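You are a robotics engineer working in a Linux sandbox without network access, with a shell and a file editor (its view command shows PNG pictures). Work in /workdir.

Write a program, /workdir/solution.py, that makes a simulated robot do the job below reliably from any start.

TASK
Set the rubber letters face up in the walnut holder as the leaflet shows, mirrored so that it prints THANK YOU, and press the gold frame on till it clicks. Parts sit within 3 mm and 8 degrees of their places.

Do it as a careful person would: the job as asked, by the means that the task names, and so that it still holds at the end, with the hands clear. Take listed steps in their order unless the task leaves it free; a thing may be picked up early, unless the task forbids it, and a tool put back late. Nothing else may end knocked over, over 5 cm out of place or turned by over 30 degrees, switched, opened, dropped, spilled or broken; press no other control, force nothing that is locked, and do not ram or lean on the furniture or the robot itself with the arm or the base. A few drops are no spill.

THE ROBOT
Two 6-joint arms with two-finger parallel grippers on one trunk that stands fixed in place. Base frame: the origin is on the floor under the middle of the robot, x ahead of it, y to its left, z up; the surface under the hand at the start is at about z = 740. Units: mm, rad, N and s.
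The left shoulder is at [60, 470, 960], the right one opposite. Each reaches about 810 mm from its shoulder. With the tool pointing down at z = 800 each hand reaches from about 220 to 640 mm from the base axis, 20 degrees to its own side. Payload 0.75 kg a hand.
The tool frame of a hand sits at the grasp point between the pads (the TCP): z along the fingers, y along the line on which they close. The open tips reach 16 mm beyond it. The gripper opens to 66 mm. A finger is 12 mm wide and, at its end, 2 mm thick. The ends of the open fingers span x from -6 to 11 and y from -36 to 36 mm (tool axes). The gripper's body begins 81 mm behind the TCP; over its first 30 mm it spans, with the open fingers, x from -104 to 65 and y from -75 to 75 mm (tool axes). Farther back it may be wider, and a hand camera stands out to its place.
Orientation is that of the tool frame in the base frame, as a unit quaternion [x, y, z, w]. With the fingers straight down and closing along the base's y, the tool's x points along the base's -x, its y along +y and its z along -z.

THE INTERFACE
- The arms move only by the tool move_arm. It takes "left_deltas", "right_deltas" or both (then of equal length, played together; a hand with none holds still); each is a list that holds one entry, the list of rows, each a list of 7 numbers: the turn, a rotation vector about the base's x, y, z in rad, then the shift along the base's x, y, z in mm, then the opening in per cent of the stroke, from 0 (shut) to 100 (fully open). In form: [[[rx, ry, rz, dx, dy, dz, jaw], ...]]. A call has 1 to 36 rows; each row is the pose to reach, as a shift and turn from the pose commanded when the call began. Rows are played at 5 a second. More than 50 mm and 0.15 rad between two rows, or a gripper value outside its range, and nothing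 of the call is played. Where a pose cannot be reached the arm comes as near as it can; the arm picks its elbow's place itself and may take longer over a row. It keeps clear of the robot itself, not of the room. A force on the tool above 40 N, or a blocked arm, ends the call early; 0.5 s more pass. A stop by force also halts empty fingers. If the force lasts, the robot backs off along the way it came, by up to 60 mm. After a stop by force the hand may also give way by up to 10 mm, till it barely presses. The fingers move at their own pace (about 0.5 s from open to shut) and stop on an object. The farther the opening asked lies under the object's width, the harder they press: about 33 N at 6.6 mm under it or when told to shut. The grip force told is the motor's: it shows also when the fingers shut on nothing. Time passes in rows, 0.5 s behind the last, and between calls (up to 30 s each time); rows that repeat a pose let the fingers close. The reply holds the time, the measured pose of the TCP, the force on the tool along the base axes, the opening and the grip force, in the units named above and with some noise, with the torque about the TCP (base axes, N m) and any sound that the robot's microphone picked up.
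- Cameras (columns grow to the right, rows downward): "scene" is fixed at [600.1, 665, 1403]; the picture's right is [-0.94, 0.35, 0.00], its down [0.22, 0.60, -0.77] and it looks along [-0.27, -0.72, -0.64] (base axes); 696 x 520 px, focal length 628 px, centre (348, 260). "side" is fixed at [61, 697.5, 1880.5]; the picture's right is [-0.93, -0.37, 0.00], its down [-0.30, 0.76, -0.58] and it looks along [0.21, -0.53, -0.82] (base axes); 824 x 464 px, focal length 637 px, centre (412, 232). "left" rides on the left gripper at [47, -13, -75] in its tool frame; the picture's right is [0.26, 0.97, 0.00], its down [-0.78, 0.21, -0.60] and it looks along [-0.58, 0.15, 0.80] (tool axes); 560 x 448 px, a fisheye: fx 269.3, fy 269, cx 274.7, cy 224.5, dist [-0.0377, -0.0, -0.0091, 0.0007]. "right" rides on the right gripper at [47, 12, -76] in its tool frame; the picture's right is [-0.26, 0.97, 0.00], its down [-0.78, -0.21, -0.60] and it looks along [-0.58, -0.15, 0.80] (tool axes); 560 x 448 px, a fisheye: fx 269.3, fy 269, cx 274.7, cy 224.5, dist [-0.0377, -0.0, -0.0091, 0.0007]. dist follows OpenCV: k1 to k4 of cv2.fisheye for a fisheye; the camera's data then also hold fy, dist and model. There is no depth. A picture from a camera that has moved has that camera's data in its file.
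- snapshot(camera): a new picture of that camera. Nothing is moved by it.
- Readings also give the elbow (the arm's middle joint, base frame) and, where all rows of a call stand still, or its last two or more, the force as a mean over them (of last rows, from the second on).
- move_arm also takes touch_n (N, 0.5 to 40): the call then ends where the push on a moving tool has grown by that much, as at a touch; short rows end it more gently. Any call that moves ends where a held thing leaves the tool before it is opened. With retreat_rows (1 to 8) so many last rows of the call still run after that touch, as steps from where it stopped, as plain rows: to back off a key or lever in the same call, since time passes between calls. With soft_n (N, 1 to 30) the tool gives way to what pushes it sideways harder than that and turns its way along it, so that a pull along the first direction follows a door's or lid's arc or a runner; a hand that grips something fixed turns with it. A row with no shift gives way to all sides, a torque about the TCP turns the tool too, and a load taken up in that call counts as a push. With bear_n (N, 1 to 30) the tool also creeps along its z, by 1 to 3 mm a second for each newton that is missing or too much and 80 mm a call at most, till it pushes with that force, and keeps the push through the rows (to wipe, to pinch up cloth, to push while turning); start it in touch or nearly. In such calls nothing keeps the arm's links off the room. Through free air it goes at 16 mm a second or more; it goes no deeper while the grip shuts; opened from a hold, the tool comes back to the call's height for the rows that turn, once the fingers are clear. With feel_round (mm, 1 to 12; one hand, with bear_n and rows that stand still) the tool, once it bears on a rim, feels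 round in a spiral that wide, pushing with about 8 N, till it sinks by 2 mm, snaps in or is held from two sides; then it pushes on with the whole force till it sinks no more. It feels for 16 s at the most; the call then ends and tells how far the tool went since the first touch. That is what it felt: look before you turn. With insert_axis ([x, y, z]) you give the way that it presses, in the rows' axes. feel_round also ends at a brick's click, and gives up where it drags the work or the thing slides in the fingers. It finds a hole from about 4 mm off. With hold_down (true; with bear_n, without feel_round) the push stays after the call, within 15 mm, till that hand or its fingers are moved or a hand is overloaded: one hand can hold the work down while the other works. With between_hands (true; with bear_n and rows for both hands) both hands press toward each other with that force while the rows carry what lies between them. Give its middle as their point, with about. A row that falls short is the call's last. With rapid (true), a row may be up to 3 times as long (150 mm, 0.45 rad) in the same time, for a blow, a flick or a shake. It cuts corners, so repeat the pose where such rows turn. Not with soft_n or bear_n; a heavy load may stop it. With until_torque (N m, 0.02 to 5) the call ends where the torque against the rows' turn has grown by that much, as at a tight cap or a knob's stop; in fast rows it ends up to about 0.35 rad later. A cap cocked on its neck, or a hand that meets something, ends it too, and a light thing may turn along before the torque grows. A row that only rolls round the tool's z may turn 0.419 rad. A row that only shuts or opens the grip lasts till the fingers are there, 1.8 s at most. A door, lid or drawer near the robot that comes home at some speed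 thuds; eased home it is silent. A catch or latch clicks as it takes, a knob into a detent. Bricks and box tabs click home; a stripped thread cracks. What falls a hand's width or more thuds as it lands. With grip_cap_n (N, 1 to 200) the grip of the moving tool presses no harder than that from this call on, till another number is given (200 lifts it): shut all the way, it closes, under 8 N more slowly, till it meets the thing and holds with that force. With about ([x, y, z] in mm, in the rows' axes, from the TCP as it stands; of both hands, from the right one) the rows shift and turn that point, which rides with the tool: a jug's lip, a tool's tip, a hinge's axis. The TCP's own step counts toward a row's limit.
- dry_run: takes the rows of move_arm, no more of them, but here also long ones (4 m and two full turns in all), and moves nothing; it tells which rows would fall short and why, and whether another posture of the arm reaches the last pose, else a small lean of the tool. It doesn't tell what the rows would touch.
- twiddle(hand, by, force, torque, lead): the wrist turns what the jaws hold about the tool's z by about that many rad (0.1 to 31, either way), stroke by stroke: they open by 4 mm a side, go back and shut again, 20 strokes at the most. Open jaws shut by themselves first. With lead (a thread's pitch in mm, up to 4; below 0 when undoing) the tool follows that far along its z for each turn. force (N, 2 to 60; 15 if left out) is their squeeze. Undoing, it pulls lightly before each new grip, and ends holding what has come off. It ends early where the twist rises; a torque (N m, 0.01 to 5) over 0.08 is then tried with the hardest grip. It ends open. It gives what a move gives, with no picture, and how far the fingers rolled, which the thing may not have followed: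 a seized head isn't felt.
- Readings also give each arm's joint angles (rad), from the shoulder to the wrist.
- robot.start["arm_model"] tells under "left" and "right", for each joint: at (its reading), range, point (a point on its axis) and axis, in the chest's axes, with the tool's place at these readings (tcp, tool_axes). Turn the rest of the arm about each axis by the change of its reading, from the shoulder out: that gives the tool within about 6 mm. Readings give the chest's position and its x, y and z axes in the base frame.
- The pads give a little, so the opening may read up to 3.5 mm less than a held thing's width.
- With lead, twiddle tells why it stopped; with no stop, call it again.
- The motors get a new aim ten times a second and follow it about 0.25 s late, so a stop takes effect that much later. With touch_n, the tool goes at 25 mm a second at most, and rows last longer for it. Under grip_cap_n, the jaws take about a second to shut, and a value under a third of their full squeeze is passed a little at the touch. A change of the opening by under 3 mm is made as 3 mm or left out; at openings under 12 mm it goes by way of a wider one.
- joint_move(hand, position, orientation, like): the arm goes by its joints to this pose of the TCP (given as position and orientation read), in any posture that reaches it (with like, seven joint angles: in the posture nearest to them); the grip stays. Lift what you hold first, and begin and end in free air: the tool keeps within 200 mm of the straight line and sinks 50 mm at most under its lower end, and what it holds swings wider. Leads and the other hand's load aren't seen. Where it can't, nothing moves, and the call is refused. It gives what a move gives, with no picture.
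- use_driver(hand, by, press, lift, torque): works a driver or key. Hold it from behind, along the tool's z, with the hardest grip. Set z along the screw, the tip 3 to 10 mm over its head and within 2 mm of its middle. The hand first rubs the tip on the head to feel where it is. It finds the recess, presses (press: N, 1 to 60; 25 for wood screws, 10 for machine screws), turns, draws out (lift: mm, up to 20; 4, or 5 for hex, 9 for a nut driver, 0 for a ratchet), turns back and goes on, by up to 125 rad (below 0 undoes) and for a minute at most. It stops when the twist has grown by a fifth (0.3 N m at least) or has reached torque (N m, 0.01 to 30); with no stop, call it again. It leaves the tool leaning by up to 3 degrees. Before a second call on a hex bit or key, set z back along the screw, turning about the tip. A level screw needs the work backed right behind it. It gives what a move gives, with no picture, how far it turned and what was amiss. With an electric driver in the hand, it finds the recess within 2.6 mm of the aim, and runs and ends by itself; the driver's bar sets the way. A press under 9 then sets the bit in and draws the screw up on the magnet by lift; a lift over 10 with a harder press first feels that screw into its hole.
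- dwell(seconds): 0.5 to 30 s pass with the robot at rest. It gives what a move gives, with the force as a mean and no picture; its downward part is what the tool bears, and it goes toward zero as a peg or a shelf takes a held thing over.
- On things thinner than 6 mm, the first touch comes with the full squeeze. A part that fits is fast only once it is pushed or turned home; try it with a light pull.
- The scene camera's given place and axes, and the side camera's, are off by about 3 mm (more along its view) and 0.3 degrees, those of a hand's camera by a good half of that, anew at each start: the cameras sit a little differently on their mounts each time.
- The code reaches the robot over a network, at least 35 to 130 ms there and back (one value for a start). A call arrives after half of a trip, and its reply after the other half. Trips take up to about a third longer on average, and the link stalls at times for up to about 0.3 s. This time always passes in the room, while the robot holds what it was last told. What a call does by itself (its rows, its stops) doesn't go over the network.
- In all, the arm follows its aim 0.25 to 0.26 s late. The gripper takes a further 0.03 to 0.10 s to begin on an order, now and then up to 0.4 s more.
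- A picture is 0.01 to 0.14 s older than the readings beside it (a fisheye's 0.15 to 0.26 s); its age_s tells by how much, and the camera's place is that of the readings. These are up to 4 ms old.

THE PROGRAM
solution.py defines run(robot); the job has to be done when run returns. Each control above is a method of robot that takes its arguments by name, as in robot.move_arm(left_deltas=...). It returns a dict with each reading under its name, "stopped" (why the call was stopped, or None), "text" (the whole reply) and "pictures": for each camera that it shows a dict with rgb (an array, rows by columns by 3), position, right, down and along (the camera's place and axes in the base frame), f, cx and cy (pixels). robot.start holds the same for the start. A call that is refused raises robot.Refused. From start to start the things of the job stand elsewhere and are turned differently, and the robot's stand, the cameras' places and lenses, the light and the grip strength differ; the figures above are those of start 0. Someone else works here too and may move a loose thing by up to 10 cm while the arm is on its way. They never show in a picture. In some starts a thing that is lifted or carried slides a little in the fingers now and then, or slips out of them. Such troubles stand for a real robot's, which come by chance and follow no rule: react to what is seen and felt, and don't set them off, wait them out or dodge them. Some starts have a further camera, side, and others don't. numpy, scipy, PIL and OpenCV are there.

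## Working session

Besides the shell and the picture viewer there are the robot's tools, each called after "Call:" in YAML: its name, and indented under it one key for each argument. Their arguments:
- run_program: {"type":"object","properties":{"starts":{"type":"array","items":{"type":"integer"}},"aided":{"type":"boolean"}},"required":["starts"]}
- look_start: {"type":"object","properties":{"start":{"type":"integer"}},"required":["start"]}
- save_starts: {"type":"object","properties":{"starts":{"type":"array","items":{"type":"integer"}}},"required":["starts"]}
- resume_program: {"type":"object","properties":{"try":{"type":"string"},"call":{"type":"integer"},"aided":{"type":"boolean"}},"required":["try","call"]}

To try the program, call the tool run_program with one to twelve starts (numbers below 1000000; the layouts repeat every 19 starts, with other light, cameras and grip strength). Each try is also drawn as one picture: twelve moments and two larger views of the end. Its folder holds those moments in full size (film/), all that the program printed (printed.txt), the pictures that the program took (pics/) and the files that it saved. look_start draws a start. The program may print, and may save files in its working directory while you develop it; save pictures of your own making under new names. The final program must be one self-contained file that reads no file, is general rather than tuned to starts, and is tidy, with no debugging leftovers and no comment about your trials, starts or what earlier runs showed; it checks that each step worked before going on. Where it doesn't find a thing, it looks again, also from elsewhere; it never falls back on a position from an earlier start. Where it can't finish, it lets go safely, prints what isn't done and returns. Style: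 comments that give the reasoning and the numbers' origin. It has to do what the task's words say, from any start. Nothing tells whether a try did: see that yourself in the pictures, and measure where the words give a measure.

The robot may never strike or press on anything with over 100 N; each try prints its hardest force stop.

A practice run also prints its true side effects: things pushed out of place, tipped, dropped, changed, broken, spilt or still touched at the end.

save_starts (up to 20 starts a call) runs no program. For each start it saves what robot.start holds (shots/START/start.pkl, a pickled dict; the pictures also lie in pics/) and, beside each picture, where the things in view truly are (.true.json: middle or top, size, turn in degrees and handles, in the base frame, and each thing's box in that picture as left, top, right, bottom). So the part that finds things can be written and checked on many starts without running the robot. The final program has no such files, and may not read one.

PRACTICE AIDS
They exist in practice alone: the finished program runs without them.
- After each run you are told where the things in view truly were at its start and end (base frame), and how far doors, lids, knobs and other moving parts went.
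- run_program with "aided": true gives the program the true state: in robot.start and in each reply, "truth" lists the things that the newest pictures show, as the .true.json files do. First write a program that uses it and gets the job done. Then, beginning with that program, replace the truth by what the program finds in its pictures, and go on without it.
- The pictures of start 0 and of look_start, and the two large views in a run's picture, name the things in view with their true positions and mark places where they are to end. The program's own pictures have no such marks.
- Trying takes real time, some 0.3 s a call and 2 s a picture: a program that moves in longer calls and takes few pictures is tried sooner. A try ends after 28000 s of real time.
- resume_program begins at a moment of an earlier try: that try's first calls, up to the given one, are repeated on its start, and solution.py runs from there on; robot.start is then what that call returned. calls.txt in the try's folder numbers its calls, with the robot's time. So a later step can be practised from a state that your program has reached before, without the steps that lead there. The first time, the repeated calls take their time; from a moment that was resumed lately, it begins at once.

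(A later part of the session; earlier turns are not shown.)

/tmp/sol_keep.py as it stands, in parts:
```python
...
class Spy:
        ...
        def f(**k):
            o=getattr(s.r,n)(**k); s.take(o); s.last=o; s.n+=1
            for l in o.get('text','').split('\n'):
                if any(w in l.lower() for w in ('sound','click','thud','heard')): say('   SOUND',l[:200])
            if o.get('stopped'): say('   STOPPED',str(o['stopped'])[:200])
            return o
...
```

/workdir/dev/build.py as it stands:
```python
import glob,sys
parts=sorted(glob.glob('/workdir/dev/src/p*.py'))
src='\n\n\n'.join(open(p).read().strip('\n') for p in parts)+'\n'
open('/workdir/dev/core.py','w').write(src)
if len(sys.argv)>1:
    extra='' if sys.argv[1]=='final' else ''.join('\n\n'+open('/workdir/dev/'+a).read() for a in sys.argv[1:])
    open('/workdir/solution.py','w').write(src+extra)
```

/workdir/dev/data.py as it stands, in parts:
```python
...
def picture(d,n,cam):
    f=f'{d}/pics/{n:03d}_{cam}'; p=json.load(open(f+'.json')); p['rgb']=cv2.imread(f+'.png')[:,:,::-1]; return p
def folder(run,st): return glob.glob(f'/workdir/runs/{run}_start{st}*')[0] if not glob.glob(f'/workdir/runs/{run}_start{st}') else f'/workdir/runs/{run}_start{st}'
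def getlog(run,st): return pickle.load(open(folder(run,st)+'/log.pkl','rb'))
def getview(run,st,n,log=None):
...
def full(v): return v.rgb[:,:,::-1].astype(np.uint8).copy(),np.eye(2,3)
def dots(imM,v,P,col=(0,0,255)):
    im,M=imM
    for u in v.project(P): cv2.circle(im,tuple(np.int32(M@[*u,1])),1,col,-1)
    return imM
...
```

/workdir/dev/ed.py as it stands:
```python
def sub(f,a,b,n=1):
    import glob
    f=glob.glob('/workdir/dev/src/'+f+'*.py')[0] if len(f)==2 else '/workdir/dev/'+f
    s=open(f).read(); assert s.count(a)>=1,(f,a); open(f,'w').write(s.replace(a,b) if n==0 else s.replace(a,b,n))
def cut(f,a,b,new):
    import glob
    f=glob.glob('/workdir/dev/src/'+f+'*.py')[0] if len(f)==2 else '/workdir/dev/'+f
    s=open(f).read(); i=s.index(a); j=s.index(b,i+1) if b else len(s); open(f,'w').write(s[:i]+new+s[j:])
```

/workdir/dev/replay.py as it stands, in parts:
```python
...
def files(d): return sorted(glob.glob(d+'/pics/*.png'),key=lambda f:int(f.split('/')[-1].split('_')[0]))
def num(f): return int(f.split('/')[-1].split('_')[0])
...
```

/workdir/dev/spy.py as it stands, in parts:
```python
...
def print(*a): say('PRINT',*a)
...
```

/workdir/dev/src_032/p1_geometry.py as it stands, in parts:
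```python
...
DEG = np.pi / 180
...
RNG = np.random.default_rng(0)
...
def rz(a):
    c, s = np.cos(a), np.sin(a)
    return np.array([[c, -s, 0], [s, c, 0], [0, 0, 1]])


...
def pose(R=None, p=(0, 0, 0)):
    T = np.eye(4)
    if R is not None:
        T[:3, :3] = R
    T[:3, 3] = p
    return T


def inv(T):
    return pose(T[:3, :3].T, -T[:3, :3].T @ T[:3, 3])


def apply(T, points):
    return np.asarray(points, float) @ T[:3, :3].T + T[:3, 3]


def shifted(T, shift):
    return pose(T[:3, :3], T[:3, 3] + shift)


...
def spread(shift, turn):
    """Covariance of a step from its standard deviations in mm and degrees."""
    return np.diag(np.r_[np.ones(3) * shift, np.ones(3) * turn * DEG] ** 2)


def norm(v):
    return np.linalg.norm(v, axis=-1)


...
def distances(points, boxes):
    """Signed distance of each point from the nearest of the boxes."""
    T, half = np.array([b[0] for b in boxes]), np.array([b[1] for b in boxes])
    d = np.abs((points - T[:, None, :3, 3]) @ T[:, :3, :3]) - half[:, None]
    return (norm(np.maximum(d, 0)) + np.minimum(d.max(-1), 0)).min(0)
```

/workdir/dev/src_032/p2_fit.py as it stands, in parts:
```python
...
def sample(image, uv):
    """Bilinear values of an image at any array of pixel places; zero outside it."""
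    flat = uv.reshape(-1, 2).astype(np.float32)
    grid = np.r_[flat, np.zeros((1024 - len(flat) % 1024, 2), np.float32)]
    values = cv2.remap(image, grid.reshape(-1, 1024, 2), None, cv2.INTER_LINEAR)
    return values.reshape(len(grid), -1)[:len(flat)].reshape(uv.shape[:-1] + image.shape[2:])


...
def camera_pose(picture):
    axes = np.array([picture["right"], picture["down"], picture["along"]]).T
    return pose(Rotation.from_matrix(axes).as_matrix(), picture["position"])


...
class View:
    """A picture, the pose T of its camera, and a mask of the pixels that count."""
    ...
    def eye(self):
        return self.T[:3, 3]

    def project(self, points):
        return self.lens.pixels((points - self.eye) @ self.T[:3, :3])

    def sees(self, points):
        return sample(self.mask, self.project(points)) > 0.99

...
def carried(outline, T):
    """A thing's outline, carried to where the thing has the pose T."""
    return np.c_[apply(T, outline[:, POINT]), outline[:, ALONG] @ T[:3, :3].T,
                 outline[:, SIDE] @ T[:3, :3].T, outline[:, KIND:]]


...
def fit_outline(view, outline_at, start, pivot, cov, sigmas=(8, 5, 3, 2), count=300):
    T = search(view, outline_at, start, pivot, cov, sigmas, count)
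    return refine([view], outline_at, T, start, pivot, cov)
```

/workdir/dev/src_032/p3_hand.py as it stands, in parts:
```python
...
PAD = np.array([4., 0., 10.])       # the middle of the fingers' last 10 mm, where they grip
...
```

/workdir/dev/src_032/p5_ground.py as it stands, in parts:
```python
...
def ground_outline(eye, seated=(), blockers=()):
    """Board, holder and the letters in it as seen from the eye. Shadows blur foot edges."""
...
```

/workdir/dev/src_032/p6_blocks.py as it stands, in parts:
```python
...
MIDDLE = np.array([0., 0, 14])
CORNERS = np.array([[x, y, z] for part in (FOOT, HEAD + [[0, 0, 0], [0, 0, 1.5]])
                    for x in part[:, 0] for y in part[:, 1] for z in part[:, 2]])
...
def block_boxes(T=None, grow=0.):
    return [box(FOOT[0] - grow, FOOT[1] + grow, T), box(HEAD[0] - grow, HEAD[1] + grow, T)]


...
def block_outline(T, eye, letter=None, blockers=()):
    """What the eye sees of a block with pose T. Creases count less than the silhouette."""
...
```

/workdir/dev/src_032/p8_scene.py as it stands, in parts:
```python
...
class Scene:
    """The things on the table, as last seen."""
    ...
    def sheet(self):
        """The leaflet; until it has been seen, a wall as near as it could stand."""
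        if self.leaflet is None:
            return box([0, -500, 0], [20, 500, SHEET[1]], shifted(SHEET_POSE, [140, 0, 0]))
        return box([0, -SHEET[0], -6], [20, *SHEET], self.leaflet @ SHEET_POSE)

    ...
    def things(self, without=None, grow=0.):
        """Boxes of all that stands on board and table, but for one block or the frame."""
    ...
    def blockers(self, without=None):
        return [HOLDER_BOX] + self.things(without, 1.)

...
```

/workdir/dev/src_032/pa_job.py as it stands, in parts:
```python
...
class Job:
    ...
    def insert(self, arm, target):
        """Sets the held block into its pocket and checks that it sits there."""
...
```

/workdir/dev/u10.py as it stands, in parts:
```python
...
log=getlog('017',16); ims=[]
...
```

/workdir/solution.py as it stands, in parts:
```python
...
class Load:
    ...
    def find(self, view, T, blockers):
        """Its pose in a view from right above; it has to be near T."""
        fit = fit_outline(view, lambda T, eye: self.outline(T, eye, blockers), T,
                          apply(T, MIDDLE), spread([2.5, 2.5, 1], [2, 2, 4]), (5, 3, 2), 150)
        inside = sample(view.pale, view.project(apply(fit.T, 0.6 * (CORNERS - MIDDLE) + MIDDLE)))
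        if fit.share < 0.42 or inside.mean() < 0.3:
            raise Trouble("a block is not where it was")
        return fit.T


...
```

View /tmp/t.png

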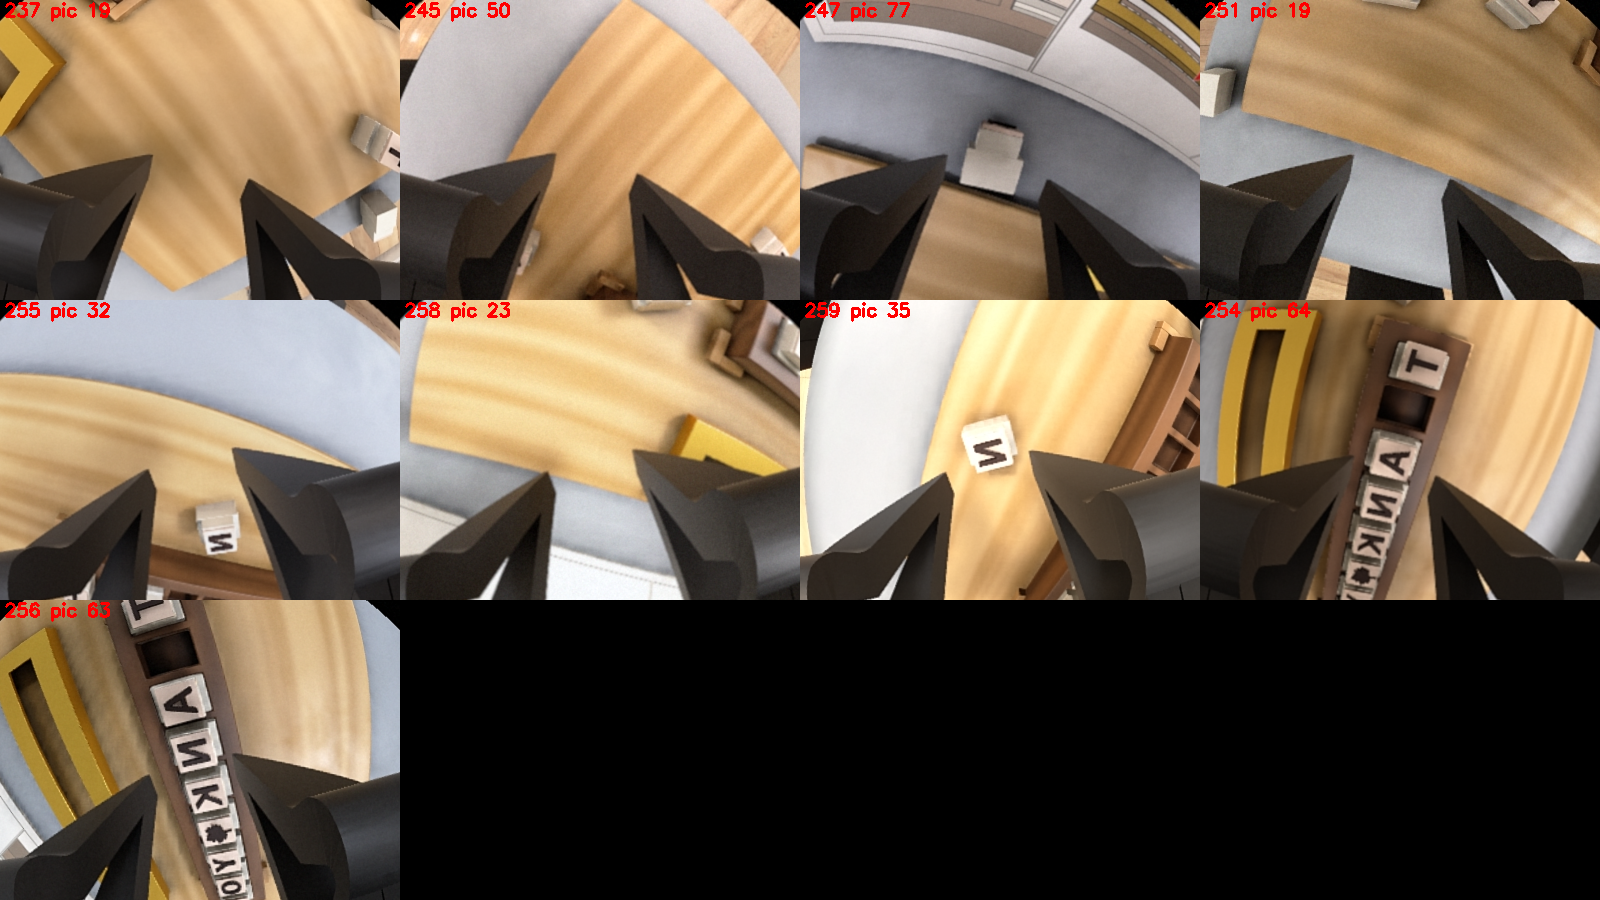

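```bash
cd /workdir/dev && cat > /tmp/q.py <<'E'
import glob,cv2,numpy as np
ims=[]
def add(run,st,ks):
    F=sorted(glob.glob(f'/workdir/runs/{run}_start{st}/pics/*.png'),key=lambda f:int(f.split('/')[-1].split('_')[0]))
    for k in ks:
        im=cv2.resize(cv2.imread(F[k])[0:330,60:500],(200,150),interpolation=cv2.INTER_AREA); cv2.putText(im,f'{st}:{k}',(2,12),0,0.45,(0,0,255),1); ims.append(im)
add('033',254,range(17,25)); add('033',256,range(17,25)); add('033',259,[11,35,37,42,46,47,48,49]); add('033',257,range(19,43))
ims+=[ims[0]*0]*(-len(ims)%8)
cv2.imwrite('/tmp/t.png',np.vstack([np.hstack(ims[k:k+8]) for k in range(0,len(ims),8)]))
E
python3 /tmp/q.py
```

```text
(no output)
```

View /tmp/t.png

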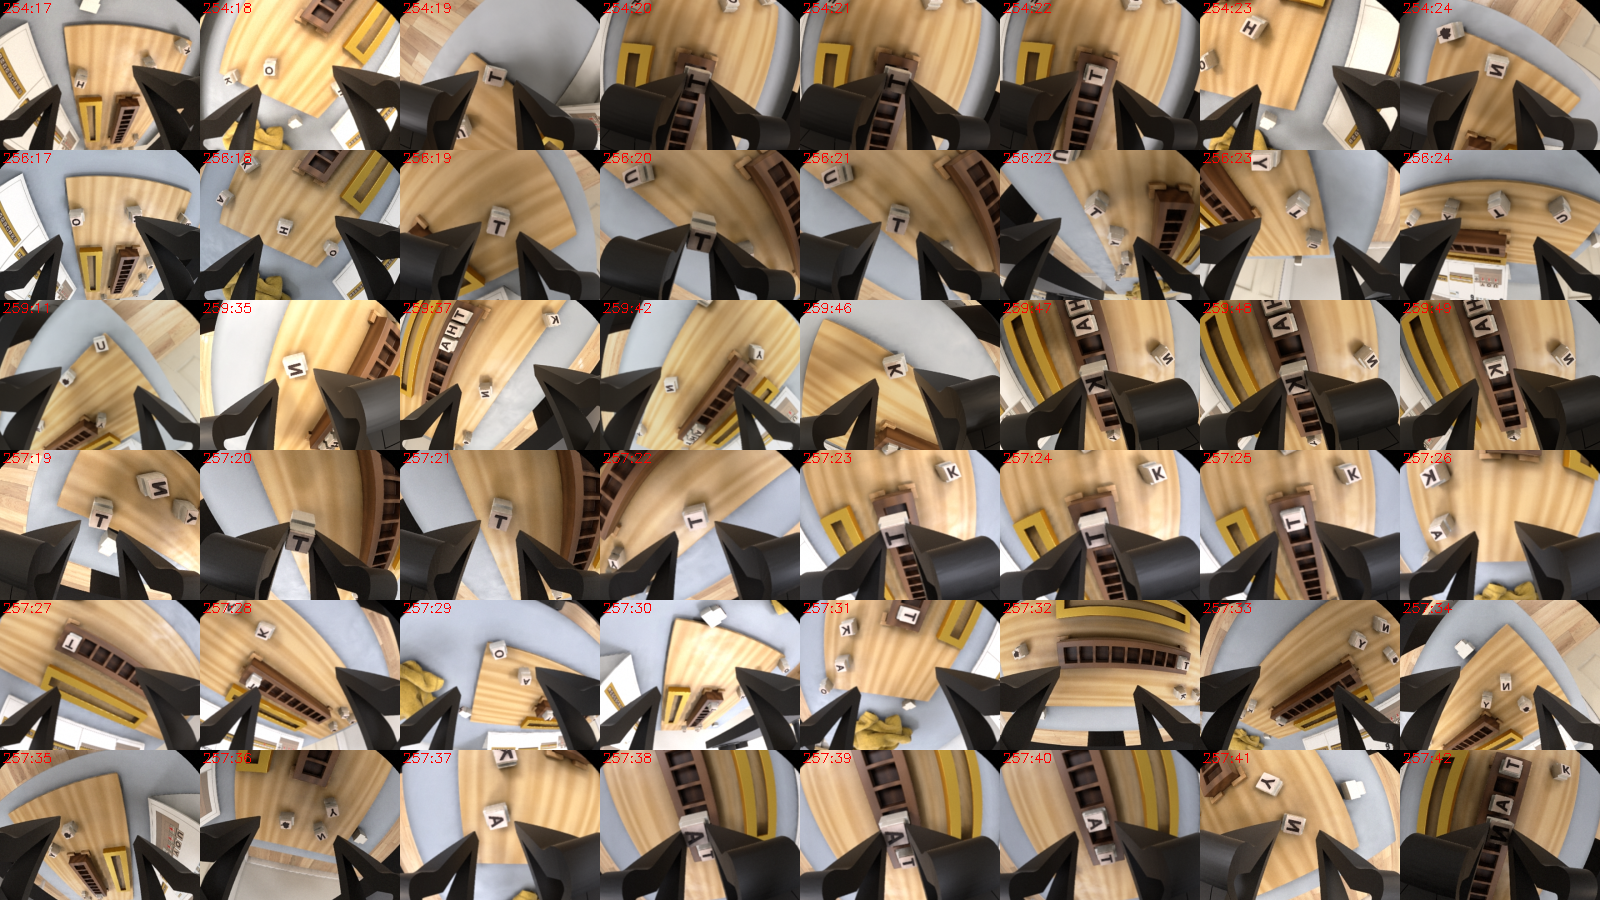

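```bash
cd /workdir/dev && cat > /tmp/q.py <<'E'
import sys; sys.path.insert(0,'/workdir/dev')
from replay import *
d=folder('033',259); F=files(d); f=F[35]; hand=f.split('_')[-1][:-4]
p=picture(d,num(f),hand); W=inv(pose(p=[420,-65,740]))
v=View(p,W@camera_pose(p)); seated={0,1,2}; sc=Scene(); sc.seated=seated
N=pose(rz(-55*DEG),[-90,10,10])
def both(T,eye):
    e=apply(inv(T),eye); return np.r_[ground_outline(e,seated,sc.things(grow=1.5)+block_boxes(N,1)),carried(block_outline(N,e,'N'),N)]
fit=max((fit_outline(v,both,np.eye(4),v.eye,spread(10,3),count=600) for _ in range(25)),key=lambda f:f.share*f.seen)
v.T=inv(fit.T)@v.T; print('place',fit.share,fit.seen)
for k in range(3):
    b=fit_outline(v,lambda T,eye:block_outline(T,eye,'N'),N,apply(N,MIDDLE),spread([2.5,2.5,1],[2,2,4]),(5,3,2),150)
    P=apply(b.T,0.6*(CORNERS-MIDDLE)+MIDDLE); print('share',b.share,b.T[:3,3],'inside',sample(v.pale,v.project(P)).mean())
print(sample(v.rgb,v.project(P))[[0,3,5,9]], sample(v.rgb,v.project(np.array([[-70,40,10.],[-150,10,0]]))))
a=dots(full(v),v,both(np.eye(4),v.eye)[:,:3])[0]
sheet([a,np.uint8(np.dstack([v.pale*255]*3))],2)
E
python3 /tmp/q.py
```

```text
place 0.41278374367346404 393.527380426699
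share 0.6761385991579165 [-90.06   9.87   9.74] inside 0.32022333
share 0.6761385991579165 [-90.06   9.87   9.74] inside 0.32022333
share 0.6761385991579165 [-90.06   9.87   9.74] inside 0.32022333
[[255.   255.   230.88]
 [255.   255.   250.8 ]
 [255.   253.56 242.85]
 [255.   254.17 247.12]] [[254.   222.69 152.06]
 [243.06 241.59 238.59]]
```

View /tmp/t.png

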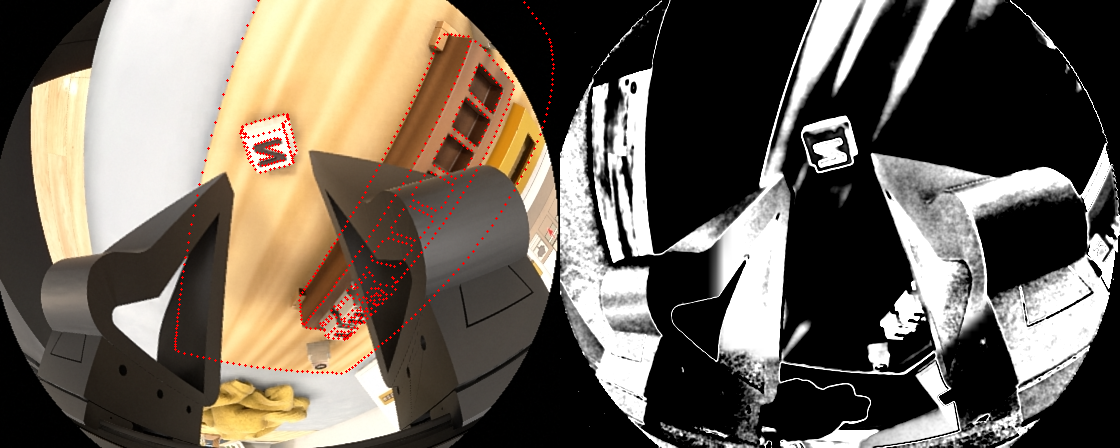

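```bash
cd /workdir/dev; cat > findb.py <<'E'
"""Load.find on true blocks and on empty spots."""
import sys,os; os.environ['OMP_NUM_THREADS']=os.environ['OPENBLAS_NUM_THREADS']='1'
from data import *
import multiprocessing
cv2.setNumThreads(1)
def one(d):
    run,st=d.split('/')[-2].split('_start'); log=getlog(run,st); out=[]; last=None
    for e in log:
        if e[0]=='look': last=e
        if e[0]=='jaw' and 15<e[4]<30 and last is not None and last[8] is None:
            v=getview(run,st,last[1],log); last=None
            if not v.scene.blocks: continue
            b=min(v.scene.blocks,key=lambda b:norm(b.middle-apply(e[3],PAD)))
            def find(T,bl):
                f=fit_outline(v,lambda T,eye:block_outline(T,eye,b.letter,bl),T,apply(T,MIDDLE),spread([2.5,2.5,1],[2,2,4]),(5,3,2),150)
                return f.share,sample(v.pale,v.project(apply(f.T,0.6*(CORNERS-MIDDLE)+MIDDLE))).mean(),f.seen
            out.append((1,*find(b.T,v.scene.blockers(b))))
            for a in RNG.random(5)*6.3:
                T=shifted(b.T,[32*np.cos(a),32*np.sin(a),0])
                if v.sees(apply(T,CORNERS)).mean()>0.8 and distances(apply(T,MIDDLE)[None],v.scene.blockers())[0]>15:
                    out.append((0,*find(T,v.scene.blockers())))
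    return out
if __name__=='__main__':
    D=[d for d in sorted(glob.glob('/workdir/runs/*/log.pkl')) if int(d.split('/')[-2][:3]) in (23,24,26,30,31)]
    with multiprocessing.Pool(2) as p: A=np.array([x for r in p.map(one,D,1) for x in r])
    t,f=A[A[:,0]==1],A[A[:,0]==0]; print(len(t),len(f))
    print('true share',np.percentile(t[:,1],[0,2,10,50]),'inside',np.sort(t[:,2])[:8],'their share',t[np.argsort(t[:,2])[:8],1])
    i=np.argsort(-f[:,1])[:8]; print('empty share',f[i,1],'inside',f[i,2],'seen',f[i,3])
E
time python3 findb.py
```

```text
297 852
true share [0.41 0.56 0.62 0.69] inside [0.33 0.39 0.41 0.41 0.54 0.56 0.58 0.62] their share [0.66 0.76 0.53 0.65 0.76 0.7  0.66 0.69]
empty share [0.49 0.46 0.41 0.36 0.35 0.35 0.34 0.34] inside [0.   0.25 0.19 0.   0.27 0.   0.14 0.  ] seen [50.1  38.91 66.1  49.26 59.   60.39 63.   54.7 ]
real	0m19.446s
user	0m35.548s
sys	0m1.075s
```

```bash
cd /workdir/dev && cat > /tmp/e.py <<'E'
import sys; sys.path.insert(0,'/workdir/dev')
from ed import *
sub('pa','''        """Its pose in a view from right above; it has to be near T."""''','''        """Its pose in a view from right above; it has to be near T. Bare ground fits the
        outline by up to 0.5, so a poor fit counts only with a block's colour inside it."""''')
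sub('pa','''        if fit.share < 0.42 or inside.mean() < 0.3:''','''        if fit.share < (0.42 if inside.mean() > 0.3 else 0.58):''')
E
python3 /tmp/e.py && python3 build.py final && cd .. && diff solution.py dev/solution_032.py; awk 'length>100' solution.py | wc -l; python3 -c "import solution" && cp solution.py dev/solution_034.py; grep -nE "open\(|pickle|truth|imwrite|import " solution.py; grep -niE "start [0-9]|trial|earlier run|debug" solution.py
```

```text
1798,1799c1798
<         """Its pose in a view from right above; it has to be near T. Bare ground fits the
<         outline by up to 0.5, so a poor fit counts only with a block's colour inside it."""
---
>         """Its pose in a view from right above; it has to be near T."""
1803c1802
<         if fit.share < (0.42 if inside.mean() > 0.3 else 0.58):
---
>         if fit.share < 0.42 or inside.mean() < 0.3:
0
7:import functools
8:import re
10:import cv2
11:import numpy as np
12:from scipy.spatial.transform import Rotation
1539:            if near and self.is_open(point):
1545:            if len(self.blocks) + len(self.seated) < 9 and self.is_open(point):
1549:    def is_open(self, point):
```

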